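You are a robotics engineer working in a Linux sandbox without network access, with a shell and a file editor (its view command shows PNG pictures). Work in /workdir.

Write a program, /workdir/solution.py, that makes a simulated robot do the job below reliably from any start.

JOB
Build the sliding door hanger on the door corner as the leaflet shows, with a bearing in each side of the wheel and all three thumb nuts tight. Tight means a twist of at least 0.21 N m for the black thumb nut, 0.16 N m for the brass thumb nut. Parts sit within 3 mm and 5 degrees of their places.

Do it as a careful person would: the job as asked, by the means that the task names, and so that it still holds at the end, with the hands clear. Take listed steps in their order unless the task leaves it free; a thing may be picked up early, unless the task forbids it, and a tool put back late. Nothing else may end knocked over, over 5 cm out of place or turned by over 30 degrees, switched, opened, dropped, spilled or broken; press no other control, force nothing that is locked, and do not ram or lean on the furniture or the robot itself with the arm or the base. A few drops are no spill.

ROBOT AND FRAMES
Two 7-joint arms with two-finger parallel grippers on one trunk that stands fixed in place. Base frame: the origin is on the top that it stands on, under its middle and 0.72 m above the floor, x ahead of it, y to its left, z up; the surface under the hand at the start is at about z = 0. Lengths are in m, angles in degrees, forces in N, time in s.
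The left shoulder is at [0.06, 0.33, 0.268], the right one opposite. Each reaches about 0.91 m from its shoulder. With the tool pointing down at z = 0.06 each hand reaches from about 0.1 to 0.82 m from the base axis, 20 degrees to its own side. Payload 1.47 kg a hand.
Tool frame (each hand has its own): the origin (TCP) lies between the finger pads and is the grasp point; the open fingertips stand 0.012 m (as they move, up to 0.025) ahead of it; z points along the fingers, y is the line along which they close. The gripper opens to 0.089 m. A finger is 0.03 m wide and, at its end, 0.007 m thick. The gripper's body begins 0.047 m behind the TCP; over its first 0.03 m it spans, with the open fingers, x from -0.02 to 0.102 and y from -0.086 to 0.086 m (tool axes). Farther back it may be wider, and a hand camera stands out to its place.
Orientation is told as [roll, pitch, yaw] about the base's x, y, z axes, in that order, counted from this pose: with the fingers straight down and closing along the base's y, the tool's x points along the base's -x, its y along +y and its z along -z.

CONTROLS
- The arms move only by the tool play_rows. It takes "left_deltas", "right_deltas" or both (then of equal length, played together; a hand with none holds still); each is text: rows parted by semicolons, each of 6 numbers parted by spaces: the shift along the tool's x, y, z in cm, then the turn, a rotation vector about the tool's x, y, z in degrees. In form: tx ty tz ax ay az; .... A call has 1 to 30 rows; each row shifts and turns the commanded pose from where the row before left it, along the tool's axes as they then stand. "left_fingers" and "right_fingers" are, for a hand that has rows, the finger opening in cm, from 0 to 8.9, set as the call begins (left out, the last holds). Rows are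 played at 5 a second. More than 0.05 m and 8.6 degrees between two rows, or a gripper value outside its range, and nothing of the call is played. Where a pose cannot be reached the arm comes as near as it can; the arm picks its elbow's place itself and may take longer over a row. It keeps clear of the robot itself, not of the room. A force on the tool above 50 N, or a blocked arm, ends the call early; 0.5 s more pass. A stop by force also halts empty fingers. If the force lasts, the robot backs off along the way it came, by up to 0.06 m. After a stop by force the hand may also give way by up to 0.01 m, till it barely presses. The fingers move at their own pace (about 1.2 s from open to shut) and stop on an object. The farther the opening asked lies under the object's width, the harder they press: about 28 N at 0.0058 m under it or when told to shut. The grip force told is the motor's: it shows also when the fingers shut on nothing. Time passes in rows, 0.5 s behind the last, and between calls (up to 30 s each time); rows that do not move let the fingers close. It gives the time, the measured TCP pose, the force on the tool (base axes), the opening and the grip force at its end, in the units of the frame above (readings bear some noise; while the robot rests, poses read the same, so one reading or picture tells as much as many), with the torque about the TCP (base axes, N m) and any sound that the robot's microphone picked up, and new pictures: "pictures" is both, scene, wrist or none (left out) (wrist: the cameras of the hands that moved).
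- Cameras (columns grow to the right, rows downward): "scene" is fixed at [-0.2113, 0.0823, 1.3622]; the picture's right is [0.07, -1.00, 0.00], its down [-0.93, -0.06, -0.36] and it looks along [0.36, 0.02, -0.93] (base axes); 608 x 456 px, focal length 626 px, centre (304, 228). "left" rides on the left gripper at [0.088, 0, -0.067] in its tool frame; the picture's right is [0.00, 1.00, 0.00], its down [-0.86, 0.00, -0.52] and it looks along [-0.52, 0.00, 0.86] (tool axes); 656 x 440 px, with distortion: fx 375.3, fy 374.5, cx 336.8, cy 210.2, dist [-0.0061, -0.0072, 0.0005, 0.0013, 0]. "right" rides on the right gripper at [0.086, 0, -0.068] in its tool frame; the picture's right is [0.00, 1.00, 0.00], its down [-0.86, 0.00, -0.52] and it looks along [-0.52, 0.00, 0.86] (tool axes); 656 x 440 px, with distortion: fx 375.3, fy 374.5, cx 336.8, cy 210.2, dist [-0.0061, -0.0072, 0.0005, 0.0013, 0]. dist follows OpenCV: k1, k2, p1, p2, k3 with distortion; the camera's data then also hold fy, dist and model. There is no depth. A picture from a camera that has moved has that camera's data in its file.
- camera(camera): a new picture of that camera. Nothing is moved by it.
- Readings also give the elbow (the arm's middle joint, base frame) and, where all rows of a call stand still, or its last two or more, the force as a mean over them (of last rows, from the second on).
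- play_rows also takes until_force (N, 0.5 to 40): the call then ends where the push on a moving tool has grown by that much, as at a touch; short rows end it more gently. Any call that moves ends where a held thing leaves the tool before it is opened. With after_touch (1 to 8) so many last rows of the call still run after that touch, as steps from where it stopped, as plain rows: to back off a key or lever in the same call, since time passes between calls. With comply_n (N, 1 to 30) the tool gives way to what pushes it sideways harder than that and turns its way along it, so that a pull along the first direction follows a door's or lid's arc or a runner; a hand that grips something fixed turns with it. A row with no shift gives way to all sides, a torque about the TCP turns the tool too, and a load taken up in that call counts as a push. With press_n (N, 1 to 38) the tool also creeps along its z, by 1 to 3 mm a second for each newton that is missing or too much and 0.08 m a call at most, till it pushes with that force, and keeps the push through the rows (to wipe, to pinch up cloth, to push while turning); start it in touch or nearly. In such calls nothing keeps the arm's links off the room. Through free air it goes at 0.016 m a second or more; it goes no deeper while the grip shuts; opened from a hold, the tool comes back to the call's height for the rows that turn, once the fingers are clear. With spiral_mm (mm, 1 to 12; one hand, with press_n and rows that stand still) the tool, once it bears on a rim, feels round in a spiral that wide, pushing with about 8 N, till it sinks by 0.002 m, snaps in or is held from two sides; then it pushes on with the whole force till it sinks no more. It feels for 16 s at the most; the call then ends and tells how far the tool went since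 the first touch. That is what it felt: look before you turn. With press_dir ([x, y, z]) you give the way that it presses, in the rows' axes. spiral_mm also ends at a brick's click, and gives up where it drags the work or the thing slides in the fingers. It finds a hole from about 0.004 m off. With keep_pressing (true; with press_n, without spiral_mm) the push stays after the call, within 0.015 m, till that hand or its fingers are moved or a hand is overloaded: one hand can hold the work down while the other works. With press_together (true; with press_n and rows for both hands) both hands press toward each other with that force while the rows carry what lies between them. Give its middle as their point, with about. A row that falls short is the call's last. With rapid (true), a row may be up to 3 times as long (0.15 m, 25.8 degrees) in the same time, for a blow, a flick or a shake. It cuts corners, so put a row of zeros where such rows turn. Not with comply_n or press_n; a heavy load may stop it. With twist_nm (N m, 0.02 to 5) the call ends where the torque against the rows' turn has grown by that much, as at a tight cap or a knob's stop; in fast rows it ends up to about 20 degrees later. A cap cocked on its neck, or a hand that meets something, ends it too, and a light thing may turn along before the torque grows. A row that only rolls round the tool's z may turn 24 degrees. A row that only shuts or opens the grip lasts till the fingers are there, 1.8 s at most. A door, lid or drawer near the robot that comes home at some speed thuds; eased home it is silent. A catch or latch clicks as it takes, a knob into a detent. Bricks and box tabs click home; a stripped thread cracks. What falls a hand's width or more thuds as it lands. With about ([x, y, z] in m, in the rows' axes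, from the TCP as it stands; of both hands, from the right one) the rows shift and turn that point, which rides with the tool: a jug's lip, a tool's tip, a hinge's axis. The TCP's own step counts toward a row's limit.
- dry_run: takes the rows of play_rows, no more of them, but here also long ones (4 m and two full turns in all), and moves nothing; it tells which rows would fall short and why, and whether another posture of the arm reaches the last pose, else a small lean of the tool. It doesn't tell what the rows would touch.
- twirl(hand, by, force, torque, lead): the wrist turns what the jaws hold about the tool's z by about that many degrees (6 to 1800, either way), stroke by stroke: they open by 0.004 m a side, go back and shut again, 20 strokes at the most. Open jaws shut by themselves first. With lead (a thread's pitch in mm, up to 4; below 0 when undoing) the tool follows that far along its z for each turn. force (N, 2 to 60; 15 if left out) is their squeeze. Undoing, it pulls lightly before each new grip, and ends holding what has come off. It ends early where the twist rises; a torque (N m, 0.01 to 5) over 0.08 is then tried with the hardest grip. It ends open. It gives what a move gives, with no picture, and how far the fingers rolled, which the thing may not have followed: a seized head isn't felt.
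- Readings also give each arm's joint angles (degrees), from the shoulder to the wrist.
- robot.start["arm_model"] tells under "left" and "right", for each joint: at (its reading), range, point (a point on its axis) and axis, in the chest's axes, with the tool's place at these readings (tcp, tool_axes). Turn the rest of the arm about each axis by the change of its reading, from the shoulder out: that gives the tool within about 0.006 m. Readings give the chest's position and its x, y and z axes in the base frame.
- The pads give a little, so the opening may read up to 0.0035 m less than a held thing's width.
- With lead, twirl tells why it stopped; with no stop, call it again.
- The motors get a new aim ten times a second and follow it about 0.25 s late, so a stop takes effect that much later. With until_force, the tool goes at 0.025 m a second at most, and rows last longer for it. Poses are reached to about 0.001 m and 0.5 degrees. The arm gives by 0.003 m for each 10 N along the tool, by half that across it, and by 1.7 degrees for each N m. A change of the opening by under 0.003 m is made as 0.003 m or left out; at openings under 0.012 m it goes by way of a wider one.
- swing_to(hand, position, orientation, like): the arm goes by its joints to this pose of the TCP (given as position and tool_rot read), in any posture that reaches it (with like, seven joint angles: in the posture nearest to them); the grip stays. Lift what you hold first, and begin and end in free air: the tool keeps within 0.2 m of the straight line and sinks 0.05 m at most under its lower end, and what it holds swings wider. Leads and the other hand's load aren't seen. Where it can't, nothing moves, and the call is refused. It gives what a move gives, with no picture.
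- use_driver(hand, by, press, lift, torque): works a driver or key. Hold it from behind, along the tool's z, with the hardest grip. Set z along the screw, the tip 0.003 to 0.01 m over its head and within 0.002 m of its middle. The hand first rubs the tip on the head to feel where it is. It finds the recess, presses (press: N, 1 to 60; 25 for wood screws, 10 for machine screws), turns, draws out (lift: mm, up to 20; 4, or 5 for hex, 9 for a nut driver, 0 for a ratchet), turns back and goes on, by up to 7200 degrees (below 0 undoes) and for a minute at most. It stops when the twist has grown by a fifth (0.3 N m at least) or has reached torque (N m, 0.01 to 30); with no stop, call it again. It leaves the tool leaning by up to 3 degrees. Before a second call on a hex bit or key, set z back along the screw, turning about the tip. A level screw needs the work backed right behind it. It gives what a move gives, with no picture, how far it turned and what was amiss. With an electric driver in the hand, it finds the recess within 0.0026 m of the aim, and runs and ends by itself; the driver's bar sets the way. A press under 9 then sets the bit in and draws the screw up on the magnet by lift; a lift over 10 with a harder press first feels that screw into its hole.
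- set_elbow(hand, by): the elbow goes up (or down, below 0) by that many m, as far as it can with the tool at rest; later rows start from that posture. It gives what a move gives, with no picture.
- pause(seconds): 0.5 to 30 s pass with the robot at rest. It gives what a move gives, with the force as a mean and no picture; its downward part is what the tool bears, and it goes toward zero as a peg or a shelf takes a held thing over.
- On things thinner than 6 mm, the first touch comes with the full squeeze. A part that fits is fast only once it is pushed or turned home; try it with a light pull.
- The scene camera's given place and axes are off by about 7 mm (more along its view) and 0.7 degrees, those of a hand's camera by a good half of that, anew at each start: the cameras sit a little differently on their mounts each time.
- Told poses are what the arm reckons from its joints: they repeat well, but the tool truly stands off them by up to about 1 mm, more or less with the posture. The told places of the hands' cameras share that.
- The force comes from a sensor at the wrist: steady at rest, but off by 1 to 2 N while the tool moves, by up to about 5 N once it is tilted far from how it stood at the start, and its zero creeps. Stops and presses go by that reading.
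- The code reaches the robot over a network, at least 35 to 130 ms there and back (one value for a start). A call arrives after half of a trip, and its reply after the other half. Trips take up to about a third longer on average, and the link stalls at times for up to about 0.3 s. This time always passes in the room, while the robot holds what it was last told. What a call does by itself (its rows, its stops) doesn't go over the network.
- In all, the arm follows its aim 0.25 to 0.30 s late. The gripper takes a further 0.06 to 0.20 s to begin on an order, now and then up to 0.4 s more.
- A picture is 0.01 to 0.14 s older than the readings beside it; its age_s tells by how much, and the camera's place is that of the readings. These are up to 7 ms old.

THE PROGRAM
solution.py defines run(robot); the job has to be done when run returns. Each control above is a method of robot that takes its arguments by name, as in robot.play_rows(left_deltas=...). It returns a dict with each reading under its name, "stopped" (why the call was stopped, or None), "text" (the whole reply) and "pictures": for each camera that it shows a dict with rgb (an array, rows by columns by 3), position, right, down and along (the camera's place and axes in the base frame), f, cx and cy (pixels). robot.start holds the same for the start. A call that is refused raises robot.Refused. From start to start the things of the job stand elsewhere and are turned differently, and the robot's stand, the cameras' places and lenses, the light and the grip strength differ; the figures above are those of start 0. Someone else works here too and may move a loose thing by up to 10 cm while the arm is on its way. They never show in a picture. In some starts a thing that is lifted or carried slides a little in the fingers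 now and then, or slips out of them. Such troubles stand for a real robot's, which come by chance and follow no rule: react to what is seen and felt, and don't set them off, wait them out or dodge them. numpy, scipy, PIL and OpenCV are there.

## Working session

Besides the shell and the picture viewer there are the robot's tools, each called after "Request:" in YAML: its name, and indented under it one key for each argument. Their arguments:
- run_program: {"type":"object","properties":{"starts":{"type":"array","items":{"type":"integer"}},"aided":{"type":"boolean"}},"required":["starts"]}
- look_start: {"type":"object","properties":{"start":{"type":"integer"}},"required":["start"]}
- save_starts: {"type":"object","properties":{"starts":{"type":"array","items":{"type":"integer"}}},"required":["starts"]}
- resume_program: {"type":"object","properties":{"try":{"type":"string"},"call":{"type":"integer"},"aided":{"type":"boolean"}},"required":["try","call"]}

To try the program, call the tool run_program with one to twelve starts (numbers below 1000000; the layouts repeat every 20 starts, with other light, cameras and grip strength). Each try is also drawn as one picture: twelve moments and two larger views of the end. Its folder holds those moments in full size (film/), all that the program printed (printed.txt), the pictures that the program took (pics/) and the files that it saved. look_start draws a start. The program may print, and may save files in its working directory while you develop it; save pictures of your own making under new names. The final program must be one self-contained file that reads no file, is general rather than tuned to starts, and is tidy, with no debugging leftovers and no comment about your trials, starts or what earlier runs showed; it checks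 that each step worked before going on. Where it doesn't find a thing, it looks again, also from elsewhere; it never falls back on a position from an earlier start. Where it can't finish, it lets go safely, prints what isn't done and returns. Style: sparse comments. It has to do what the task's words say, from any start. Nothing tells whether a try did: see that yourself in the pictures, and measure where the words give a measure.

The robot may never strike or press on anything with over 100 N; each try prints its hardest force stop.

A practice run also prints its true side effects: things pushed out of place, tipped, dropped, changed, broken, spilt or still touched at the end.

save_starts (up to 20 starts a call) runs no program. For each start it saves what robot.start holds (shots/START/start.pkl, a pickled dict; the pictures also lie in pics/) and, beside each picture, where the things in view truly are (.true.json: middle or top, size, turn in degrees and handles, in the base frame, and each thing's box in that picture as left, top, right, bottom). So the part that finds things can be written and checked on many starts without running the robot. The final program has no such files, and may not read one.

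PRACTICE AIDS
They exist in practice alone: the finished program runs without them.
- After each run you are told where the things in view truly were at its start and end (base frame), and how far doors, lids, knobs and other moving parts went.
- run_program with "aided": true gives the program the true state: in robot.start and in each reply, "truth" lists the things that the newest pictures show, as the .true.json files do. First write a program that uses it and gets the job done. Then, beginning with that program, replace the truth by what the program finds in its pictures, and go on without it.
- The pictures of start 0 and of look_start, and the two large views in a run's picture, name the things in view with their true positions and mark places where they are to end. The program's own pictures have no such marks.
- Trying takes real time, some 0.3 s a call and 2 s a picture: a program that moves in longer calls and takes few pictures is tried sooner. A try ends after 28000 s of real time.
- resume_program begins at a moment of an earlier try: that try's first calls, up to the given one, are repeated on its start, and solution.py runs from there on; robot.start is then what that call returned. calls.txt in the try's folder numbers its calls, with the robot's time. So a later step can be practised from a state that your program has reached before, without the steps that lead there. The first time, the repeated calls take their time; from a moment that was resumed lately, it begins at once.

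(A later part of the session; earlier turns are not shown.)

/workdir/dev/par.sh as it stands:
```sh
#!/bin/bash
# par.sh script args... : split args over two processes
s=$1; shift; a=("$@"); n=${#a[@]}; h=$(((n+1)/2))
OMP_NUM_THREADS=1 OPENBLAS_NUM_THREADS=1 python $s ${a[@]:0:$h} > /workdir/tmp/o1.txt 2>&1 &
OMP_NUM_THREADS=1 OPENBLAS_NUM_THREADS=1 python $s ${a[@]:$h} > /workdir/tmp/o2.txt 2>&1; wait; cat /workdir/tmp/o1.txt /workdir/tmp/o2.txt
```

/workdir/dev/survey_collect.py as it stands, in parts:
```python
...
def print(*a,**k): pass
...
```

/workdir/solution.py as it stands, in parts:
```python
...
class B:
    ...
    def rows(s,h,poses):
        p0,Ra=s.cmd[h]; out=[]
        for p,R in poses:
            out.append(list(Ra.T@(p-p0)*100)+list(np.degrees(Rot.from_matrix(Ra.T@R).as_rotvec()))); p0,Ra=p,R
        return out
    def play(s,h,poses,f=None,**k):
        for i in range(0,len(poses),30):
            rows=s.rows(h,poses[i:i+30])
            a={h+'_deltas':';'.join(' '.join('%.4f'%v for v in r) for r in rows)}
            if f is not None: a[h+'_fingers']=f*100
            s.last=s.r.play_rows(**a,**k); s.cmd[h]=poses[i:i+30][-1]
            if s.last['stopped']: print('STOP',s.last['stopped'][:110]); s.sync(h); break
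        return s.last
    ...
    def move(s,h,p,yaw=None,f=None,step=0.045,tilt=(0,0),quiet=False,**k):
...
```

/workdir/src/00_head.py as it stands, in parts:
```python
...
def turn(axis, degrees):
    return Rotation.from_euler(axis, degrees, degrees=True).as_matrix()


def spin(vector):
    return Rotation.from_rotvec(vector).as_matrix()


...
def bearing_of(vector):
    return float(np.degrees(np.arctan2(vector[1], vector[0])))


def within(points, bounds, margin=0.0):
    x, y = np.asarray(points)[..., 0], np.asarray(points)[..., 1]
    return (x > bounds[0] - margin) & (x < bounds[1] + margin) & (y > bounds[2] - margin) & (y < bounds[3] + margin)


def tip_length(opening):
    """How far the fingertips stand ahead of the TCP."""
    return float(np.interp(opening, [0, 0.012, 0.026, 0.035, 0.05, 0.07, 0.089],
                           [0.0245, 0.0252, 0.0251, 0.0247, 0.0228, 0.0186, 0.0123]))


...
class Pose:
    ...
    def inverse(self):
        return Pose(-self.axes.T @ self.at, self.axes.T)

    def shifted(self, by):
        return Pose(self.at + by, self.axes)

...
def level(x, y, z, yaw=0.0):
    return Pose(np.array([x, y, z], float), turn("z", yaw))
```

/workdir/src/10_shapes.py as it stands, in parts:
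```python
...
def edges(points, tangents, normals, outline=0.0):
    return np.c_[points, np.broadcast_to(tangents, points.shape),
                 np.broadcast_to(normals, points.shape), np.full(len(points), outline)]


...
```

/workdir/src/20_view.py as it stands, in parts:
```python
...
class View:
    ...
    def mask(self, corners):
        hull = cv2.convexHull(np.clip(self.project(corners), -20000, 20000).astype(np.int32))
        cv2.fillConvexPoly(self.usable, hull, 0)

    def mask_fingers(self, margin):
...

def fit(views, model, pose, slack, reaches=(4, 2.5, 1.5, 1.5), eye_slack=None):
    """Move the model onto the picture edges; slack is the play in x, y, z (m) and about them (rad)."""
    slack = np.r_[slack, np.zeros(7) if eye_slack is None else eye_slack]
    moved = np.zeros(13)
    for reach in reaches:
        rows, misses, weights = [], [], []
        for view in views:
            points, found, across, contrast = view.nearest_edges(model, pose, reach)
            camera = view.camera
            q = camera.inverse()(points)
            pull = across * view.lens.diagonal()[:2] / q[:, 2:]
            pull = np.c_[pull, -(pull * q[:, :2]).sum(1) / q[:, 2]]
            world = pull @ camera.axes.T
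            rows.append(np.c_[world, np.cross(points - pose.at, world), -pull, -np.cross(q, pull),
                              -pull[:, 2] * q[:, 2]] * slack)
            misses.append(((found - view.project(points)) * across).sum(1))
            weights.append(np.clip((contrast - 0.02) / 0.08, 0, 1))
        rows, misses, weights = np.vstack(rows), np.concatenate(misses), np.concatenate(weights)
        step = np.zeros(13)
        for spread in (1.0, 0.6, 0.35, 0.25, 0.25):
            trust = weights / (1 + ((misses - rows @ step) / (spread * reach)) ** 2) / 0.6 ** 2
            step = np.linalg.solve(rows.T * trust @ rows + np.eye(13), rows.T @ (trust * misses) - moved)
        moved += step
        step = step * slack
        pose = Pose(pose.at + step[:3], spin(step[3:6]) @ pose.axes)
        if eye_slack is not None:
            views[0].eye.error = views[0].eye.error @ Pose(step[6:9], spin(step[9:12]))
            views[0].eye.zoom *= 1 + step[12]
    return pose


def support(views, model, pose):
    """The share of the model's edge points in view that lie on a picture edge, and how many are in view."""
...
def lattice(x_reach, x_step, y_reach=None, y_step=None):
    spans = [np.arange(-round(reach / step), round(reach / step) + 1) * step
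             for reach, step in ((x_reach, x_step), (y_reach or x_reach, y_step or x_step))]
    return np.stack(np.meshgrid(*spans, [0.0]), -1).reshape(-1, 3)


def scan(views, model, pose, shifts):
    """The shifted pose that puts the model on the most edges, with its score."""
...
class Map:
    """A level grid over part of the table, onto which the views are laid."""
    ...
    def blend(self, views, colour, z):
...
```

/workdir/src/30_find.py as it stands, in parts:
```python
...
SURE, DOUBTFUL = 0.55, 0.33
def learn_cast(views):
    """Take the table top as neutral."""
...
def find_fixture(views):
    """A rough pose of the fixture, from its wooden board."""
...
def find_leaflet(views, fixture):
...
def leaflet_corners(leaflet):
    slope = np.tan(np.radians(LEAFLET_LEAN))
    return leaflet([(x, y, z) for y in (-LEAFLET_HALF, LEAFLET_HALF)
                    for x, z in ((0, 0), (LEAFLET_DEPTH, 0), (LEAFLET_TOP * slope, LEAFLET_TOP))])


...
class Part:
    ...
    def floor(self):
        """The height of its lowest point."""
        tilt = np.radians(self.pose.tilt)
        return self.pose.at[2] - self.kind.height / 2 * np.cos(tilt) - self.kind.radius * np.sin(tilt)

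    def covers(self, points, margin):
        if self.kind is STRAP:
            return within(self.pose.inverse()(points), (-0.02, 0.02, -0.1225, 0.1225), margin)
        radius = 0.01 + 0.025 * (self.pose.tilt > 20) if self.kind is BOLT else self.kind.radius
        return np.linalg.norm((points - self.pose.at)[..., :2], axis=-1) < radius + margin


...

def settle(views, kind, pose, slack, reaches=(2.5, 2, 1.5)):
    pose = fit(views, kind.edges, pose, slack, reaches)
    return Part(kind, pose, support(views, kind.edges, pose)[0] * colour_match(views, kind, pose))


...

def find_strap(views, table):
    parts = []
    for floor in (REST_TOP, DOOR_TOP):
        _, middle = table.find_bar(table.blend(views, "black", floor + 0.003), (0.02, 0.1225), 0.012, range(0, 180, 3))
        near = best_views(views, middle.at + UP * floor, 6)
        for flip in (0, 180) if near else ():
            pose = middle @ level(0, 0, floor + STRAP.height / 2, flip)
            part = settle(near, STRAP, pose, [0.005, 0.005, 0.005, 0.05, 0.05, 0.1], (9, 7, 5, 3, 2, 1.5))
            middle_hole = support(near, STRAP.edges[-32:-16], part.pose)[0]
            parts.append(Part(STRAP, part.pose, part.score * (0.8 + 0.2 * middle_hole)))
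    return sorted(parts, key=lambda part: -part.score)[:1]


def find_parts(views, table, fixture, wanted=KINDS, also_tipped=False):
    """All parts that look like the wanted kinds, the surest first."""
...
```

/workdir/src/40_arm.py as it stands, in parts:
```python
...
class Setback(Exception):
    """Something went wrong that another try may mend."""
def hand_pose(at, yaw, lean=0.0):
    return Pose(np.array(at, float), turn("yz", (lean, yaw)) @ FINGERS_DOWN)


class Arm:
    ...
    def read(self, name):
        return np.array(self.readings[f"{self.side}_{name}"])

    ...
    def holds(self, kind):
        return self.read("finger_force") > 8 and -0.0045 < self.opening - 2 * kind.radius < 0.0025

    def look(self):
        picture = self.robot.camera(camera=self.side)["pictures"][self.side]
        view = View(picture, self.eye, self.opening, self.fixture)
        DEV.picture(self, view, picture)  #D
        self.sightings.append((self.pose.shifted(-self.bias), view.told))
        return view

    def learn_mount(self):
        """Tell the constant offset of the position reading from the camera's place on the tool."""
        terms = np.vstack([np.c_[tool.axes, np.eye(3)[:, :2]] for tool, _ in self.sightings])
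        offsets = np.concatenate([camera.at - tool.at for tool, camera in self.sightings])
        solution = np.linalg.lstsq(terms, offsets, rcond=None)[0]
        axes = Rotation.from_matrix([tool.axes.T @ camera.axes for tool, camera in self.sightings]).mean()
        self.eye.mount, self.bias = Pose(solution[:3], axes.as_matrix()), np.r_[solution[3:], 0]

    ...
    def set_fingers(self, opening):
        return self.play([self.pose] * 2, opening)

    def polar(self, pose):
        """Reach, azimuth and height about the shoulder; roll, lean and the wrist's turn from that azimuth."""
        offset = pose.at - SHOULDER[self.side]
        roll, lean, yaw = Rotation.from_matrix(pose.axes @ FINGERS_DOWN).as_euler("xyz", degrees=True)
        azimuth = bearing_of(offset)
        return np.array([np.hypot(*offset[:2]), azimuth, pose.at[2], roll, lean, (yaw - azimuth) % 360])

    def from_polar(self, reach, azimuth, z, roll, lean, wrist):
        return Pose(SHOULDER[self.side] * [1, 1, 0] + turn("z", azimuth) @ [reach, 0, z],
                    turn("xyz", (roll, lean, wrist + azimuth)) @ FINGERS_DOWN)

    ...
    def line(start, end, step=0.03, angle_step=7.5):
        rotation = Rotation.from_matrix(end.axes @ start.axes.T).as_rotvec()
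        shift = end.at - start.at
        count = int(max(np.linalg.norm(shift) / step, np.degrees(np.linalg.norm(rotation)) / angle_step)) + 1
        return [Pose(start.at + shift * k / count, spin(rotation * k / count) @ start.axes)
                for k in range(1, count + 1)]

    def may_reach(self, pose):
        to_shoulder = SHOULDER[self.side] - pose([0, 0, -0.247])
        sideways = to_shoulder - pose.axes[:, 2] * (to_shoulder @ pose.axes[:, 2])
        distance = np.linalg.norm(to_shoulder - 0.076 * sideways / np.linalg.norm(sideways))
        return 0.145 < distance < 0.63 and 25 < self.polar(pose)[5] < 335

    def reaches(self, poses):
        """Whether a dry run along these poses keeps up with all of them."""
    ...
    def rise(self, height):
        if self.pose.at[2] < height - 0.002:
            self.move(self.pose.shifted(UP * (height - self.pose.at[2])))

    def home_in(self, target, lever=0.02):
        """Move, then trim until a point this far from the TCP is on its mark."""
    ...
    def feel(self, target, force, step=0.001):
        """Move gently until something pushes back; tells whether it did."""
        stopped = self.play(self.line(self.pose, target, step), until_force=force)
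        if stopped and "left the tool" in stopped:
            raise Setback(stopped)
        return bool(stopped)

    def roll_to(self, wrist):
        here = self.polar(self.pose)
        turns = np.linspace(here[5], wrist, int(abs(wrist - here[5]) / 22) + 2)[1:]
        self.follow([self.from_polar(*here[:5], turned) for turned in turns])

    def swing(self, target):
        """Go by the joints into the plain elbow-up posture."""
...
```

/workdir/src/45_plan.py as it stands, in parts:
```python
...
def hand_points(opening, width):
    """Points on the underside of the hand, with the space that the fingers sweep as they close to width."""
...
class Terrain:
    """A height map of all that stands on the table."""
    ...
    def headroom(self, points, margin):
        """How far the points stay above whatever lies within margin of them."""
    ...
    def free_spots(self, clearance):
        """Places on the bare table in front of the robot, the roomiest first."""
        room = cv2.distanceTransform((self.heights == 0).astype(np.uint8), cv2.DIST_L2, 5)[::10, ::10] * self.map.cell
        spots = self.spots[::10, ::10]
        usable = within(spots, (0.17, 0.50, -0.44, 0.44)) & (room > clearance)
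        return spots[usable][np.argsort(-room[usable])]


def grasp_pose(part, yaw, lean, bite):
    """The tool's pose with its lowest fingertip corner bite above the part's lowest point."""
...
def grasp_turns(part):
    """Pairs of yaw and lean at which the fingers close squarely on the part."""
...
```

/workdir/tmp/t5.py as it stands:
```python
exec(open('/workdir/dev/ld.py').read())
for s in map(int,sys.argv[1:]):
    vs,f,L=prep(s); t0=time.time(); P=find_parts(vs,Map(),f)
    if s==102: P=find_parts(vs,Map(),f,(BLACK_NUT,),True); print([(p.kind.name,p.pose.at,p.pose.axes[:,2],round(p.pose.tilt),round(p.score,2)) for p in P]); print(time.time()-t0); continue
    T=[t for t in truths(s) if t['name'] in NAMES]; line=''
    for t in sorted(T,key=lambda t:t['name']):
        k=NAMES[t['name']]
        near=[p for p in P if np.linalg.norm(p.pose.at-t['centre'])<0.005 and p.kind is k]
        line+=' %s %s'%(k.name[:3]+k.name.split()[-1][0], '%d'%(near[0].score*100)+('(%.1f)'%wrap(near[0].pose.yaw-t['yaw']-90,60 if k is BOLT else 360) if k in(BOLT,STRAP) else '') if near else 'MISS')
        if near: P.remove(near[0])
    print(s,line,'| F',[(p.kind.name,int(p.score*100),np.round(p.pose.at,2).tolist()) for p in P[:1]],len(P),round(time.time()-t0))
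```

```bash
cd /workdir && python - <<'E'
p='src/30_find.py'; s=open(p).read()
s=s.replace("        return self.pose.at[2] - self.kind.height / 2 * np.cos(tilt) - self.kind.radius * np.sin(tilt)",
"        return max(0.0, self.pose.at[2] - self.kind.height / 2 * np.cos(tilt) - self.kind.radius * np.sin(tilt))")
s=s.replace('''def find_strap(views, table):''','''def sight(view, part):
    """The part as one close view shows it, near where it is thought to be."""
    kind = part.kind
    if kind is STRAP:
        return settle([view], kind, part.pose, [0.003, 0.003, 0.0005, 0.01, 0.01, 0.03], (6, 4, 2.5, 1.5, 1.5))
    turns = range(-25, 35, 5) if kind is BOLT else (0,)
    guesses = [scan([view], kind.edges, part.pose @ level(0, 0, 0, yaw), lattice(0.005, 0.0004)) for yaw in turns]
    lean = 0.05 if part.pose.tilt > 8 else 0.0
    slack = [0.002, 0.002, 0.0003, lean, lean, 0.1 if kind is BOLT else 0]
    return settle([view], kind, max(guesses, key=lambda guess: guess[0])[1], slack)


def find_strap(views, table):''')
open(p,'w').write(s)
E
cat > src/50_job.py <<'E'
# ---- The job


@dataclass(eq=False)
class Step:
    """One part's place on the fixture: heights are those of its underside."""
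    kind: Kind
    along: float
    seat: float
    bite: float  # how far above the underside the fingertips hold it
    ledge: float = 0.0  # where the fingertips come to rest
    torque: float = 0.0
    pitch_mm: float = 0.0

    @property
    def entry(self):
        return BOARD_TOP if self.kind is BOLT else POST_TOP + 0.001 * (self.along < POSTS[1])

    def pose(self, fixture, underside, yaw=0.0):
        return fixture @ level(0, self.along, underside + self.kind.height / 2, yaw)


STEPS = (Step(BOLT, 0.0, POCKET_FLOOR, 0.030),
         Step(BEARING, 0.0, 0.0195, 0.002),
         Step(WHEEL, 0.0, 0.0205, 0.004),
         Step(BEARING, 0.0, 0.035, 0.004, ledge=0.0425),
         Step(SPACER, 0.0, 0.043, 0.002),
         Step(STRAP, 0.0975, DOOR_TOP, 0.001),
         Step(BRASS_WASHER, 0.0, 0.058, -0.0025, ledge=0.058),
         *(Step(BLACK_WASHER, y, 0.058, -0.0025, ledge=0.058) for y in POSTS[1:]),
         *(Step(BLACK_NUT, y, 0.061, 0.004, torque=0.30, pitch_mm=1.25) for y in POSTS[1:]),
         Step(BRASS_NUT, 0.0, 0.061, 0.004, torque=0.25, pitch_mm=1.5))

# Stations to look from: x, y toward the arm's own side, and the wrist turns taken there.
ROUND = (45, 135, 225, 315)
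SURVEY = ((0.32, 0.42, ROUND), (0.34, 0.11, ROUND[::-1]), (0.47, 0.08, (180,)), (0.23, 0.13, (150, 230)))
WIDE_SURVEY = tuple((x, y, (60, 180, 300)) for x, y in ((0.22, 0.58), (0.48, 0.52), (0.50, 0.28), (0.28, 0.28),
                                                        (0.46, 0.04), (0.22, 0.04)))
LOOKOUT, LOW_TRAVEL, TRIES = 0.30, 0.105, 8


class Unfinished(Exception):
    """The job cannot go on."""


class Job:
    def __init__(self, robot):
        readings = dict(robot.start)
        self.arms = [Arm(robot, side, readings) for side in SHOULDER]
        self.arm = self.fixture = self.leaflet = self.wood = self.held = self.last_place = None
        self.loose, self.done = [], []

    def terrain(self, without=None):
        built = [Part(step.kind, step.pose(self.fixture, step.seat), 1.0) for step in self.done]
        return Terrain(self.fixture, self.leaflet, self.wood, built + [p for p in self.loose if p is not without])

    def body(self, opening):
        """The points of the hand, and of what it holds, that must stay clear of things."""
        points = hand_points(opening, opening)
        return points if self.held is None else np.vstack([points, self.held.pose(self.held.kind.edges[:, :3])])

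    def route(self, target, opening):
        """The lowest way across that clears everything."""
        arm, terrain, body = self.arm, self.terrain(), self.body(opening)
        for height in np.arange(LOW_TRAVEL, LOOKOUT + 0.03, 0.02):
            start, end = (pose.shifted(UP * max(0, height - pose.at[2])) for pose in (arm.pose, target))
            across = arm.arc(start, end)
            swept = [pose for a, b in zip([start] + across, across) for pose in arm.line(a, b, 0.012)]
            if terrain.headroom(np.vstack([pose(body) for pose in swept]), 0.008) > 0.012:
                break
        return arm.line(arm.pose, start) + across + arm.line(end, target, 0.02)

    def travel(self, target, opening=None):
        self.arm.follow(self.route(target, opening or self.arm.opening), opening)

    def engage(self, arm):
        """Park the other arm, so that this one has the table to itself."""
        if self.arm not in (arm, None):
            if self.fixture is None:
                self.arm.follow(self.arm.arc(self.arm.pose, self.arm.parking))
            else:
                self.travel(self.arm.parking)
            self.arm.swing(self.arm.parking)
        self.arm = arm

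    # -- Looking

    def look_round(self, at, wrists):
        arm, views = self.arm, []
        first = hand_pose(at, wrists[0] + bearing_of(np.array(at) - SHOULDER[arm.side]))
        if self.wood is None:
            arm.rise(min(at[2], LOOKOUT))
            arm.follow(arm.arc(arm.pose, first))
        else:
            self.travel(first, 0.089)
        for wrist in wrists:
            if views:
                arm.roll_to(wrist)
            views.append(arm.look())
        return views

    def tour(self, stations):
        views = []
        for arm in sorted(self.arms, key=lambda arm: arm is not self.arm):
            self.engage(arm)
            for x, y, wrists in stations:
                views += self.look_round((x, arm.sign * y, LOOKOUT), wrists)
        return views

    def survey(self):
        """Find the fixture, the leaflet and the parts, and calibrate both cameras on the fixture."""
        for arm in self.arms[::-1]:
            arm.swing(arm.from_polar(0.29, arm.sign * 23, 0.32, 0, 0, 90))
        views = self.tour(SURVEY)
        for arm in self.arms:
            arm.learn_mount()
            learn_cast([view for view in views if view.eye is arm.eye])
        if not self.calibrate(views, find_fixture(views)):
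            views += self.tour(WIDE_SURVEY)
            if not self.calibrate(views, find_fixture(views)):
                raise Unfinished("the door corner was not found")
        self.leaflet = find_leaflet(views, self.fixture)[0]
        self.take_stock(views)
        for arm in sorted(self.arms, key=lambda arm: arm is not self.arm):
            self.engage(arm)
            views += self.look_round(self.fixture([0, 0.07, 0.16]), (300, 220, 140, 60))
        self.calibrate(views, self.fixture)
        DEV.survey(self, views)  #D

    def calibrate(self, views, guess):
        fits = []
        for arm in self.arms:
            own = [view for view in views if view.eye is arm.eye]
            fits.append(calibrate(own, guess))
            if support(own, FIXTURE_EDGES, fits[-1])[0] < 0.45:
                return False
        for arm, pose in zip(self.arms, fits):
            arm.fixture = pose
        self.fixture = level(*(fits[0].at + fits[1].at) / 2, (fits[0].yaw + fits[1].yaw) / 2)
        return True

    def is_loose(self, part):
        """False for what is already on the fixture, and for the fixture's own screws and studs."""
        spot = self.fixture.inverse()(part.pose.at)
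        if any(np.hypot(*(spot[:2] - fixed)) < 0.008 for fixed in SCREWS):
            return False
        taken = {step.along for step in self.done} | set(POSTS[1:])
        return all(np.hypot(spot[0], spot[1] - y) > 0.01 for y in taken)

    def take_stock(self, views, near=None, wanted=KINDS, also_tipped=False):
        """Bring the list of loose parts up to date, near one place or all over the table."""
        for view in views:
            view.mask_fingers(0.003)
            view.mask(leaflet_corners(self.leaflet))
        table = Map() if near is None else Map(near[0] - 0.24, near[0] + 0.24, near[1] - 0.24, near[1] + 0.24)
        found = list(filter(self.is_loose, find_parts(views, table, self.fixture, wanted, also_tipped)))
        older = [Part(part.kind, part.pose, 0.9 * part.score) for part in self.loose
                 if near is not None and not any(new.covers(part.pose.at, 0.004) for new in found)]
        self.loose = found + older
        table = Map()
        spots = np.dstack([table.xy, np.zeros(table.xy.shape[:2])])
        if near is None:
            self.wood = table.blend(views, "wood", TRAY_TOP) > 0.6
        self.wood &= ~within(self.fixture.inverse()(spots), BOARD, 0.03)
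        for part in found:
            self.wood &= ~(part.covers(spots, 0.012) & (part.floor < 0.005))
        DEV.stock(self, found)  #D

    def look_near(self, place):
        arm = min(self.arms, key=lambda arm: np.linalg.norm(place - SHOULDER[arm.side]) - 0.2 * (arm is self.arm))
        self.engage(arm)
        reach, azimuth = arm.polar(hand_pose(place, 0))[:2]
        azimuth = np.clip(azimuth, -70, 70)
        return self.look_round(arm.from_polar(np.clip(reach, 0.22, 0.56), azimuth, 0.25, 0, 0, 180).at, (80, 180, 280))

    def locate(self, kind):
        """The likeliest loose part of this kind; the search widens until there is one."""
        def best(least):
            parts = [part for part in self.loose if part.kind is kind and part.score > least]
            return max(parts, key=lambda part: part.score, default=None)
        place, self.last_place = self.last_place, None
        if place is not None:
            views = self.look_near(place)
            self.take_stock(views, place)
            if not best(0.48):
                self.take_stock(views, place, (kind,), also_tipped=True)
        for stations in (SURVEY, WIDE_SURVEY):
            if not best(DOUBTFUL):
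                self.take_stock(self.tour(stations), also_tipped=True)
        if not best(DOUBTFUL):
            raise Unfinished(f"no {kind.name} was found")
        return best(DOUBTFUL)

    def confirm(self, part):
        """Check from close by that the part is there, and where exactly."""
        view = self.arm.look()
        seen = sight(view, part)
        DEV.fit("confirm", view, seen, part)  #D
        if seen.score < 0.42:
            self.loose.remove(part)
            self.last_place = part.pose.at
            raise Setback("it is not where it was seen")
        part.pose = seen.pose

    # -- Picking up and setting down

    def choose_grasp(self, part, bite):
        """The arm, yaw, lean and opening that leave the most room; upright grasps go first."""
        terrain, width, options = self.terrain(part), 2 * part.kind.radius, []
        for yaw, lean in grasp_turns(part):
            pose = grasp_pose(part, yaw, lean, bite)
            arms = [arm for arm in self.arms if arm.may_reach(pose)]
            line_of_sight = np.linspace(pose([0.087, 0, -0.1]), part.pose.at + UP * 0.004, 12)[:-1]
            hidden = arms and terrain.headroom(line_of_sight, 0.004) < 0
            for slack in (0.014, 0.007) if arms else ():
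                leeway = min(0.008, terrain.leeway(pose(hand_points(width + slack, width))))
                cost = 0.06 / max(leeway, 1e-4) + 10 * (slack < 0.01) + 30 * hidden + (70 + abs(lean)) * bool(lean)
                if part.pose.tilt >= 8:
                    cost += 2 * abs(pose.inverse().axes[0] @ part.pose.axes[:, 2]) * 60 - 70 * bool(lean)
                options += [(cost + self.strain(arm, pose), arm, yaw, lean, width + slack) for arm in arms if leeway]
        options.sort(key=lambda option: option[0])
        tried = []
        for _, arm, yaw, lean, opening in options:
            if (arm, yaw, lean) not in tried and len(tried) < 60:
                tried.append((arm, yaw, lean))
                self.engage(arm)
                pose = grasp_pose(part, yaw, lean, bite)
                above = pose @ level(0, 0, -0.09)
                if arm.reaches(self.route(above, opening) + arm.line(above, pose)):
                    DEV.log("grasp", part.kind.name, part.pose.at, arm.side, yaw, lean, opening, "cost", _, len(tried))  #D
                    return yaw, lean, opening
        self.loose.remove(part)
        raise Setback("no hand can get at it")

    def strain(self, arm, pose):
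        reach, *_, wrist = arm.polar(pose)
        return 12 * ((wrist - 180) / 150) ** 2 + 100 * max(0, reach - 0.5) + 4 * (arm is not self.arm)

    def pick(self, part, bite):
        kind = part.kind
        if abs(part.floor - PEG_SEAT) > 0.003:
            bite = max(bite, 0.0003)
        yaw, lean, opening = self.choose_grasp(part, bite)
        arm, first_yaw, top = self.arm, part.pose.yaw, 2 * (part.pose.at[2] - part.floor) - bite

        def aim(back):
            follow = wrap(part.pose.yaw - first_yaw) if kind is STRAP else 0.0
            return grasp_pose(part, yaw + follow, lean, bite) @ level(0, 0, -back)
        self.travel(aim(0.09), opening)
        self.confirm(part)
        arm.move(aim(top + 0.025))
        self.confirm(part)
        arm.home_in(aim(top + 0.004))
        self.last_place = part.pose.at
        self.loose.remove(part)
        on_floor = abs(bite) < 0.0005
        if arm.feel(aim(-0.003 * on_floor), 4, 0.001 if on_floor else 0.002):
            if arm.pose.at[2] > aim(0).at[2] + 0.003:
                raise Setback("the fingers met something on their way down")
            arm.move(arm.pose.shifted(UP * (0.0006 if on_floor else 0.0015)))
        arm.set_fingers(2 * kind.radius - 0.008)
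        if not arm.holds(kind):
            raise Setback("the fingers did not close on it")
        grip = arm.pose.inverse() @ part.pose
        self.held = Part(kind, Pose(grip.at * [1, 0, 1], grip.axes), part.score)
        if kind is not BOLT and part.pose.tilt < 8:
            quarter = 90 * round(grip.yaw / 90) if kind is STRAP else 0
            self.held.pose.axes = hand_pose((0, 0, 0), 0, lean).axes.T @ turn("z", -quarter)
        arm.follow(arm.line(arm.pose, arm.pose.shifted(UP * 0.012), 0.004) + arm.line(aim(0.012), aim(0.06), 0.015))
        self.check_grip()

    def check_grip(self):
        """Measure how the part now sits between the fingers."""
        arm, kind = self.arm, self.held.kind
        if not arm.holds(kind):
            raise Setback("it slipped from the fingers")
        view = arm.look()
        view.fixture = None
        seen = in_hand(view, self.held)
        DEV.fit("held", view, Part(kind, view.tool @ seen.pose, seen.score), Part(kind, view.tool @ self.held.pose, 0))  #D
        self.held = seen

    @property
    def underside(self):
        return (self.arm.pose @ self.held.pose).at[2] - self.held.kind.height / 2

    @property
    def held_slant(self):
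        return self.held.pose.tilt

    def release(self):
        arm = self.arm
        arm.set_fingers(arm.opening + 0.010)
        self.held = None
        arm.follow(arm.line(arm.pose, arm.pose @ level(0, 0, -0.075), 0.015))

    def set_down(self):
        """Stand the held part upright on a free spot, from where it can be taken squarely."""
        arm, kind, terrain = self.arm, self.held.kind, self.terrain()
        grip = self.held.pose.inverse()
        hand = hand_points(2 * kind.radius + 0.01, 2 * kind.radius) + [0, 0, -0.002]
        options = []
        for spot in terrain.free_spots(0.05)[:150]:
            for yaw in range(0, 360, 20):
                wanted = level(*spot[:2], kind.height / 2, yaw)
                pose = wanted @ grip
                upright = hand_pose(wanted.at + UP * 0.02, arm.polar(pose)[1] + 180)
                if arm.may_reach(pose) and arm.may_reach(upright) and arm.polar(upright)[0] > 0.26:
                    options.append((self.strain(arm, pose) + 30 * np.linalg.norm(pose.at - arm.pose.at), wanted))
        options.sort(key=lambda option: option[0])
        for _, wanted in options:
            pose = wanted @ grip
            above = pose.shifted(UP * 0.012)
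            if (terrain.leeway(above(hand)) >= 0.016 and terrain.leeway(above(self.body(arm.opening))) >= 0.016
                    and arm.reaches(self.route(above, arm.opening) + [pose])):
                break
        else:
            raise Unfinished(f"there is no free spot for the {kind.name}")
        self.travel(above)
        arm.feel(pose.shifted(UP * -0.008), 3)
        place = (arm.pose @ self.held.pose).at
        self.loose.append(Part(kind, Pose(np.r_[place[:2], kind.height / 2], wanted.axes), 1.0))
        self.last_place = None
        self.release()

    # -- Building

    def mounting_yaw(self, step):
        """The part's turn at its place that suits the hand best."""
        arm, terrain, options = self.arm, self.terrain(), []
        for yaw in range(0, 360, {BOLT: 60, STRAP: 360}.get(step.kind, 15)):
            pose = step.pose(arm.fixture, step.entry, yaw) @ self.held.pose.inverse()
            if arm.may_reach(pose) and terrain.leeway(pose(hand_points(arm.opening + 0.01, arm.opening)[-200:])):
                options.append((abs(wrap(pose.yaw - arm.fixture.yaw - 180)) / 15 + self.strain(arm, pose), yaw))
        if not options:
            raise Setback("the hand cannot bring it to its place this way round")
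        return min(options)[1]

    def feel_for_hole(self, force, width_mm):
        stopped = self.arm.play([self.arm.pose] * 2, press_n=force, spiral_mm=width_mm)
        if stopped and "left the tool" in stopped:
            raise Setback(stopped)

    def mount(self, step):
        """Bring the held part onto its post, or into its pocket, and down to its seat."""
        arm, yaw = self.arm, self.mounting_yaw(step)

        def aim(underside):
            return step.pose(arm.fixture, underside, yaw) @ self.held.pose.inverse()
        self.travel(aim(step.entry + 0.015))
        for _ in range(3):
            self.check_grip()
            if self.held_slant > 10:
                raise Setback("it has turned in the fingers")
            arm.home_in(aim(step.entry + 0.003), 0.1 if step.kind is STRAP else 0.02)
            arm.feel(aim(step.entry - 0.007), 3)
            DEV.log("entry", step.kind.name, "under", self.underside - step.entry, "off", (arm.pose.at - aim(0).at)[:2])  #D
            if self.underside > step.entry - 0.0028:
                self.feel_for_hole(8, 3)
                DEV.log("spiral", step.kind.name, "under", self.underside - step.entry, "off", (arm.pose.at - aim(0).at)[:2])  #D
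            if self.underside < step.entry - 0.0028:
                break
            arm.move(aim(step.entry + 0.015))
        else:
            raise Setback("it does not go in")
        if step.torque:
            self.tighten(step)
        else:
            self.lower(step, aim)
        self.last_place = step.pose(arm.fixture, 0).at
        self.release()

    def lower(self, step, aim):
        arm = self.arm
        fingertips = arm.pose.at[2] - tip_length(arm.opening)
        goal = max(step.seat, step.ledge - (fingertips - self.underside))
        found = (arm.pose.at - aim(self.underside).at) * [1, 1, 0]
        if self.underside > goal + 0.014:
            arm.feel(aim(goal + 0.01).shifted(found / 2), 5, 0.003)
        for force in (4, 8, 12):
            if self.underside > goal + 0.0008:
                arm.feel(aim(goal - 0.001 - 0.0003 * force), force)
            DEV.log("lower", step.kind.name, "short", self.underside - goal, "off", (arm.pose.at - aim(0).at)[:2])  #D
            if self.underside < goal + 0.0018:
                return
            self.feel_for_hole(force + 4, 1.5)
        if self.underside > goal + 0.0018:
            raise Setback("it sticks above its seat")

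    def tighten(self, step):
        arm = self.arm
        for _ in range(8):
            stopped = arm.command("twirl", hand=arm.side, by=1800, lead=step.pitch_mm, torque=step.torque)
            DEV.log("twirl", step.kind.name, "above seat", self.underside - step.seat, stopped)  #D
            if stopped and "torque" in stopped:
                return
            if stopped:
                raise Setback(stopped)
        raise Setback("it does not get tight")

    def is_seated(self, step):
        """Look whether the part sits at its place, from a second side if need be."""
        arm = self.arm
        for side in (180, 240, 130):
            if side != 180 or np.linalg.norm(arm.pose.at[:2] - step.pose(arm.fixture, 0).at[:2]) > 0.02:
                self.travel(hand_pose(step.pose(arm.fixture, 0).at * [1, 1, 0] + UP * 0.135, side), 0.06)
            view = arm.look()
            expected = step.pose(arm.fixture, step.seat)
            seen = settle([view], step.kind, expected, [0.0005, 0.0005, 0.002, 0, 0, 0], (5, 3, 2, 1.5))
            DEV.fit("seated", view, seen, Part(step.kind, expected, 0))  #D
            if seen.score > 0.3 and np.linalg.norm(seen.pose.at - expected.at) < 0.002:
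                return True
        return False

    def back_off(self):
        """Lift clear after a setback, and put down whatever is still held."""
        arm = self.arm
        if self.held is not None and not arm.holds(self.held.kind):
            self.last_place, self.held = arm.pose.at * [1, 1, 0], None
        if self.held is None and arm.read("finger_force") > 8:
            arm.set_fingers(arm.opening + 0.012)
        arm.rise(0.135)
        if self.held is not None:
            self.set_down()

    def carry_out(self, step):
        for _ in range(TRIES):
            try:
                self.back_off()
                self.pick(self.locate(step.kind), step.bite)
                if self.held_slant > 6:
                    continue
                self.mount(step)
                if self.is_seated(step):
                    self.last_place = None
                    self.done.append(step)
                    DEV.done(self, step)  #D
                    return
                raise Setback("it is not seen at its place")
            except Setback as setback:
                print(f"{step.kind.name}: {setback}")
                DEV.log("SETBACK", step.kind.name, setback)  #D
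        raise Unfinished(f"the {step.kind.name} could not be fitted")

    def withdraw(self):
        """Leave both hands empty and clear of the work."""
        try:
            if self.wood is not None:
                self.back_off()
                self.travel(self.arm.parking, 0.089)
        except (Setback, Unfinished) as trouble:
            print(f"The hand could not be parked: {trouble}")


def run(robot):
    robot = DEV.wrap(robot)  #D
    job = Job(robot)
    try:
        job.survey()
        for step in STEPS:
            job.carry_out(step)
        print("The hanger is built and its three thumb nuts are tight.")
    except (Setback, Unfinished) as trouble:
        print(f"Stopped: {trouble}. Not fitted: {', '.join(step.kind.name for step in STEPS[len(job.done):])}.")
    job.withdraw()
E
python - <<'E'
p='/workdir/src/30_find.py'; s=open(p).read()
s=s.replace('''def find_strap(views, table):''','''def in_hand(view, held):
    """The held part's pose in the tool's frame, which may have slid or turned about the closing line."""
    kind, tool = held.kind, view.tool

    def refit(grip, slack):
        part = settle([view], kind, tool @ grip, slack, (3, 2.5, 2, 1.5), tool.axes)
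        return Part(kind, tool.inverse() @ part.pose, part.score)
    return refit(held.pose, [0.0006, 0.0001, 0.0005, 0, 0.01, 0.05 if kind is BOLT else 0.001])


def find_strap(views, table):''')
s=s.replace('''def settle(views, kind, pose, slack, reaches=(2.5, 2, 1.5)):
    pose = fit(views, kind.edges, pose, slack, reaches)''','''def settle(views, kind, pose, slack, reaches=(2.5, 2, 1.5), frame=np.eye(3)):
    pose = fit(views, kind.edges, pose, slack, reaches, frame)''')
open(p,'w').write(s)
p='/workdir/src/20_view.py'; s=open(p).read()
s=s.replace('''reaches=(4, 2.5, 1.5, 1.5), eye_slack=None):
    """Move the model onto the picture edges; slack is the play in x, y, z (m) and about them (rad)."""''','''reaches=(4, 2.5, 1.5, 1.5), frame=np.eye(3), eye_slack=None):
    """Move the model onto the picture edges; slack is the play along (m) and about (rad) the frame's axes."""''')
s=s.replace('''            rows.append(np.c_[world, np.cross(points - pose.at, world), -pull, -np.cross(q, pull),
                              -pull[:, 2] * q[:, 2]] * slack)''','''            rows.append(np.c_[world @ frame, np.cross(points - pose.at, world) @ frame,
                              -pull, -np.cross(q, pull), -pull[:, 2] * q[:, 2]] * slack)''')
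s=s.replace("pose = Pose(pose.at + step[:3], spin(step[3:6]) @ pose.axes)","pose = Pose(pose.at + frame @ step[:3], spin(frame @ step[3:6]) @ pose.axes)")
open(p,'w').write(s)
E
cat > dev/devlog.py <<'E'
import pickle, time, traceback
class _Dev:
    names={'axle bolt':'axle bolt','bearing':'ball bearing','wheel':'grooved wheel','spacer':'steel spacer','strap':'hanger strap'}
    def __init__(s): s.f=None; s.n=0; s.clock=0; s.truth=None; s.t0=time.time()
    def wrap(s,robot):
        s.f=open('log.txt','w'); dev=s
        class W:
            def __getattr__(w,k):
                a=getattr(robot,k)
                if k in('start','Refused'): return a
                def call(**kw):
                    try: r=a(**kw)
                    finally: dev.n+=1
                    dev.clock=r.get('clock',dev.clock)
                    if k=='camera': dev.truth=r.get('truth')
                    return r
                return call
        return W()
    def fmt(s,x):
        if isinstance(x,np.ndarray): return '['+' '.join(s.fmt(float(v)) for v in x.ravel())+']'
        if isinstance(x,(float,np.floating)): return '%.4f'%x if abs(x)<1 else '%.1f'%x
        return str(x).replace('\n',' | ')
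    def log(s,*a):
        s.f.write('%d %.0f '%(s.n,s.clock)+' '.join(s.fmt(x) for x in a)+'\n'); s.f.flush()
    def picture(s,arm,view,picture):
        view.n=s.n; view.truth=s.truth; view.side=arm.side
        pickle.dump(dict(side=arm.side,opening=view.opening,truth=s.truth,meta={k:v for k,v in picture.items() if k!='rgb'}),open('v%04d.pkl'%s.n,'wb'))
    def command(s,arm,control,a,r):
        h=arm.side; extra=[l for l in r['text'].split('\n') if not l.startswith(('left_','right_','chest','clock','right joints','left joints','truth'))]
        s.log(' cmd',h[0],control,{k:(v if not isinstance(v,(str,list)) or k=='hand' else v.count(';')+1) for k,v in a.items() if k!='hand'},arm.pose.at,r[h+'_tool_rot'],'F',r[h+'_force'],'o',r[h+'_opening'],r[h+'_finger_force'],'j',[round(j) for j in r[h+'_joint angles']],'STOP' if r['stopped'] else '',' | '.join(extra)[:400])
    def true(s,part,truth):
        T=[t for t in truth or [] if t['name']==s.names.get(part.kind.name,part.kind.name)]
        if not T: return ''
        t=min(T,key=lambda t:np.linalg.norm(part.pose.at-t['centre']))
        return 'err %s tilt %s'%(np.round((part.pose.at-t['centre'])*1e3,1),t['tilt'])+(' dyaw %.1f'%wrap(part.pose.yaw-t['yaw']-90,60 if part.kind is BOLT else 360) if part.kind in(BOLT,STRAP) else '')
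    def fit(s,tag,view,seen,old):
        d=(seen.pose.at-old.pose.at)
        if tag=='held': d=view.tool.axes.T@d
        s.log(tag,seen.kind.name,'v%d'%view.n,'score %.2f'%seen.score,'moved',np.round(d*1e3,1).tolist(),'tilt %.1f'%seen.pose.tilt,s.true(seen,view.truth))
        pickle.dump((tag,seen.kind.name,(seen.pose.at,seen.pose.axes),(old.pose.at,old.pose.axes)),open('f%04d.pkl'%view.n,'wb'))
    def stock(s,job,found):
        s.log('stock',[(p.kind.name,np.round(p.pose.at,3).tolist(),round(p.pose.tilt),round(float(p.score),2)) for p in found])
    def state(s,job):
        P=lambda p:(p.at,p.axes)
        return dict(arms={a.side:dict(mount=P(a.eye.mount),error=P(a.eye.error),zoom=a.eye.zoom,cast=a.eye.cast,bias=a.bias,fixture=P(a.fixture)) for a in job.arms},fixture=P(job.fixture),leaflet=P(job.leaflet),wood=np.packbits(job.wood),loose=[(p.kind.name,P(p.pose),p.score) for p in job.loose],done=len(job.done),arm=job.arm.side,n=s.n)
    def survey(s,job,views):
        for a in job.arms: s.log('survey',a.side,'fixture',a.fixture.at,'%.2f'%a.fixture.yaw,'eye',a.eye.error.at,'zoom',a.eye.zoom-1,'bias',a.bias,'support',support([v for v in views if v.eye is a.eye],FIXTURE_EDGES,a.fixture)[0])
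        s.log('leaflet',job.leaflet.at,job.leaflet.yaw); s.done(job,None)
    def done(s,job,step):
        s.log('DONE',len(job.done),step and step.kind.name,'real %d'%(time.time()-s.t0)); pickle.dump(s.state(job),open('state%02d.pkl'%len(job.done),'wb'))
DEV=_Dev()
E
cat > dev/build.py <<'E'
import glob,sys,re
final='final' in sys.argv
fs=sorted(glob.glob('/workdir/src/*.py'))
src=[open(f).read() for f in fs]
if not final: src.insert(1,open('/workdir/dev/devlog.py').read()+'\n\n')
s=''.join(src)
if final: s=''.join(l for l in s.splitlines(True) if not l.rstrip().endswith('#D'))
compile(s,'solution.py','exec')
open('/workdir/solution.py','w').write(s); print(len(s.splitlines()),'lines')
E
python dev/build.py && (python -m pyflakes solution.py 2>/dev/null || echo nopyflakes); dev/par.sh tmp/t5.py 103 112 114 100
```

```text
1406 lines
nopyflakes
103  axlb 63(-1.3) beab 49 beab 69 blan 81 blan 54 blaw 73 blaw 68 bran 82 braw 71 whew 65 strs 53(-0.3) spas 71 | F [('spacer', 40, [0.25, 0.72, 0.0])] 3 11
112  axlb 69(1.2) beab 77 beab 77 blan 74 blan 69 blaw 68 blaw 70 bran 62 braw 71 whew 74 strs 56(-0.4) spas 78 | F [('spacer', 35, [0.73, -0.53, 0.02])] 1 11
114  axlb 65(0.1) beab 79 beab 74 blan 78 blan 78 blaw 67 blaw 64 bran 55 braw 66 whew 74 strs 50(1.0) spas 81 | F [('spacer', 36, [0.42, 0.75, 0.0])] 2 11
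100  axlb 70(3.6) beab 75 beab 73 blan 69 blan 43 blaw 70 blaw 70 bran 75 braw 70 whew 81 strs 74(0.3) spas 78 | F [('brass washer', 33, [0.69, -0.69, 0.02])] 2 11
```

Request:
run_program:
  starts: [100,101,105]
  aided: true

```text
start 100: the program ran to its end; ended at 478 s after 328 calls; force stops 0; side effects: none; picture: runs/013_start100/film.png
truly, at the start (base frame, m): axle bolt middle [0.165, -0.184, 0.03], turned -15.0 degrees; ball bearing middle [0.442, -0.113, 0.004], turned 141.0 degrees; ball bearing middle [0.102, 0.029, 0.004], turned 156.0 degrees; grooved wheel middle [0.212, -0.007, 0.011], turned -65.0 degrees; steel spacer middle [0.443, -0.228, 0.005], turned -43.0 degrees; hanger strap middle [0.238, 0.22, 0.021], turned -87.0 degrees; black washer middle [0.357, 0.483, 0.024], turned -83.0 degrees; black washer middle [0.364, 0.424, 0.024], turned -83.0 degrees; brass washer middle [0.372, 0.364, 0.024], turned -83.0 degrees; black thumb nut middle [0.565, 0.332, 0.006], turned -42.0 degrees; black thumb nut middle [0.543, 0.123, 0.006], turned 76.0 degrees; brass thumb nut middle [0.417, 0.397, 0.018], turned -73.0 degrees; washer board middle [0.404, 0.429, 0.014], turned -83.0 degrees; leaflet middle [0.677, 0.063, 0.133], turned -90.0 degrees; strap rest middle [0.238, 0.22, 0.009], turned -87.0 degrees; tape measure middle [0.73, 0.6, 0.033], turned -101.0 degrees
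truly, at the end (base frame, m): ball bearing middle [0.4, 0.025, 0.024], turned 112.0 degrees; ball bearing middle [0.4, 0.025, 0.039], turned 114.0 degrees; grooved wheel middle [0.4, 0.025, 0.031], turned -126.0 degrees; steel spacer middle [0.443, -0.228, 0.005], turned -43.0 degrees; hanger strap middle [0.238, 0.22, 0.021], turned -87.0 degrees; black washer middle [0.357, 0.483, 0.024], turned -83.0 degrees; black washer middle [0.364, 0.424, 0.024], turned -83.0 degrees; brass washer middle [0.372, 0.364, 0.024], turned -83.0 degrees; black thumb nut middle [0.565, 0.332, 0.006], turned -42.0 degrees; black thumb nut middle [0.543, 0.123, 0.006], turned 76.0 degrees; brass thumb nut middle [0.417, 0.397, 0.018], turned -73.0 degrees; washer board middle [0.404, 0.429, 0.014], turned -83.0 degrees; tape measure middle [0.73, 0.6, 0.033], turned -101.0 degrees; strap rest middle [0.238, 0.22, 0.009], turned -87.0 degrees
wheel: it is not where it was seen
spacer: it is not where it was seen
spacer: it is not where it was seen
spacer: it is not where it was seen
spacer: it is not where it was seen
spacer: it is not where it was seen
spacer: it is not where it was seen
spacer: it is not where it was seen
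spacer: it is not where it was seen
Stopped: the spacer could not be fitted. Not fitted: spacer, strap, brass washer, black washer, black washer, black thumb nut, black thumb nut, brass thumb nut.

start 101: the program ran to its end; ended at 404 s after 209 calls; force stops 0; side effects: none; picture: runs/013_start101/film.png
truly, at the start (base frame, m): axle bolt middle [0.193, -0.139, 0.03], turned 144.0 degrees; ball bearing middle [0.374, -0.34, 0.004], turned -151.0 degrees; ball bearing middle [0.337, -0.24, 0.004], turned -112.0 degrees; grooved wheel middle [0.473, -0.254, 0.011], turned -102.0 degrees; steel spacer middle [0.405, -0.252, 0.005], turned 67.0 degrees; hanger strap middle [0.217, 0.048, 0.021], turned -94.0 degrees; black washer middle [0.36, 0.39, 0.024], turned -90.0 degrees; black washer middle [0.36, 0.33, 0.024], turned -90.0 degrees; brass washer middle [0.36, 0.27, 0.024], turned -90.0 degrees; black thumb nut middle [0.228, 0.348, 0.006], turned 165.0 degrees; black thumb nut middle [0.554, 0.413, 0.006], turned 154.0 degrees; brass thumb nut middle [0.294, 0.19, 0.006], turned -159.0 degrees; strap rest middle [0.217, 0.047, 0.009], turned -94.0 degrees; washer board middle [0.4, 0.33, 0.014], turned -90.0 degrees; leaflet middle [0.673, 0.104, 0.133], turned -93.0 degrees
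truly, at the end (base frame, m): axle bolt middle [0.4, -0.075, 0.044], turned 90.0 degrees; ball bearing middle [0.374, -0.34, 0.004], turned -151.0 degrees; ball bearing middle [0.337, -0.24, 0.004], turned -112.0 degrees; grooved wheel middle [0.473, -0.254, 0.011], turned -102.0 degrees; steel spacer middle [0.405, -0.252, 0.005], turned 67.0 degrees; hanger strap middle [0.217, 0.048, 0.021], turned -94.0 degrees; black washer middle [0.36, 0.39, 0.024], turned -90.0 degrees; black washer middle [0.36, 0.33, 0.024], turned -90.0 degrees; brass washer middle [0.36, 0.27, 0.024], turned -90.0 degrees; black thumb nut middle [0.228, 0.348, 0.006], turned 165.0 degrees; black thumb nut middle [0.554, 0.413, 0.006], turned 154.0 degrees; brass thumb nut middle [0.294, 0.19, 0.006], turned -159.0 degrees; washer board middle [0.4, 0.33, 0.014], turned -90.0 degrees; tape measure middle [0.73, 0.5, 0.033], turned -101.0 degrees
axle bolt: the right hand fell short of its aim
axle bolt: no hand can get at it
axle bolt: it is not where it was seen
axle bolt: it is not where it was seen
axle bolt: it is not where it was seen
axle bolt: the right hand fell short of its aim
axle bolt: no hand can get at it
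axle bolt: it is not where it was seen
Stopped: the axle bolt could not be fitted. Not fitted: axle bolt, bearing, wheel, bearing, spacer, strap, brass washer, black washer, black washer, black thumb nut, black thumb nut, brass thumb nut.

start 105: the program ran to its end; ended at 500 s after 302 calls; force stops 0; side effects: none; picture: runs/013_start105/film.png
truly, at the start (base frame, m): axle bolt middle [0.252, -0.309, 0.03], turned -132.0 degrees; ball bearing middle [0.492, -0.422, 0.004], turned -16.0 degrees; ball bearing middle [0.352, -0.566, 0.004], turned -123.0 degrees; grooved wheel middle [0.531, -0.287, 0.011], turned 33.0 degrees; steel spacer middle [0.394, -0.293, 0.005], turned 62.0 degrees; hanger strap middle [0.231, -0.055, 0.021], turned -97.0 degrees; black washer middle [0.377, 0.287, 0.024], turned -87.0 degrees; black washer middle [0.379, 0.227, 0.024], turned -87.0 degrees; brass washer middle [0.382, 0.167, 0.024], turned -87.0 degrees; black thumb nut middle [0.3, 0.263, 0.006], turned -98.0 degrees; black thumb nut middle [0.563, 0.095, 0.006], turned 49.0 degrees; brass thumb nut middle [0.41, 0.405, 0.006], turned -23.0 degrees; washer board middle [0.419, 0.228, 0.014], turned -87.0 degrees; strap rest middle [0.231, -0.056, 0.009], turned -97.0 degrees; leaflet middle [0.703, -0.038, 0.133], turned -87.0 degrees
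truly, at the end (base frame, m): axle bolt middle [0.4, -0.175, 0.044], turned -90.0 degrees; ball bearing middle [0.4, -0.175, 0.039], turned 2.0 degrees; grooved wheel middle [0.4, -0.176, 0.031], turned 63.0 degrees; steel spacer middle [0.394, -0.293, 0.005], turned 62.0 degrees; hanger strap middle [0.231, -0.055, 0.021], turned -97.0 degrees; black washer middle [0.377, 0.287, 0.024], turned -87.0 degrees; black washer middle [0.379, 0.227, 0.024], turned -87.0 degrees; brass washer middle [0.382, 0.167, 0.024], turned -87.0 degrees; black thumb nut middle [0.3, 0.263, 0.006], turned -98.0 degrees; black thumb nut middle [0.563, 0.095, 0.006], turned 49.0 degrees; brass thumb nut middle [0.41, 0.405, 0.006], turned -23.0 degrees; washer board middle [0.419, 0.228, 0.014], turned -87.0 degrees; spring clamp middle [0.752, -0.538, 0.012], turned -83.0 degrees; tape measure middle [0.73, 0.4, 0.033], turned -101.0 degrees
wheel: it is not where it was seen
wheel: it is not where it was seen
bearing: it is not where it was seen
spacer: it is not where it was seen
spacer: it is not where it was seen
spacer: it is not where it was seen
spacer: it is not where it was seen
spacer: it is not where it was seen
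spacer: it is not where it was seen
spacer: it is not where it was seen
spacer: it is not where it was seen
Stopped: the spacer could not be fitted. Not fitted: spacer, strap, brass washer, black washer, black washer, black thumb nut, black thumb nut, brass thumb nut.
```

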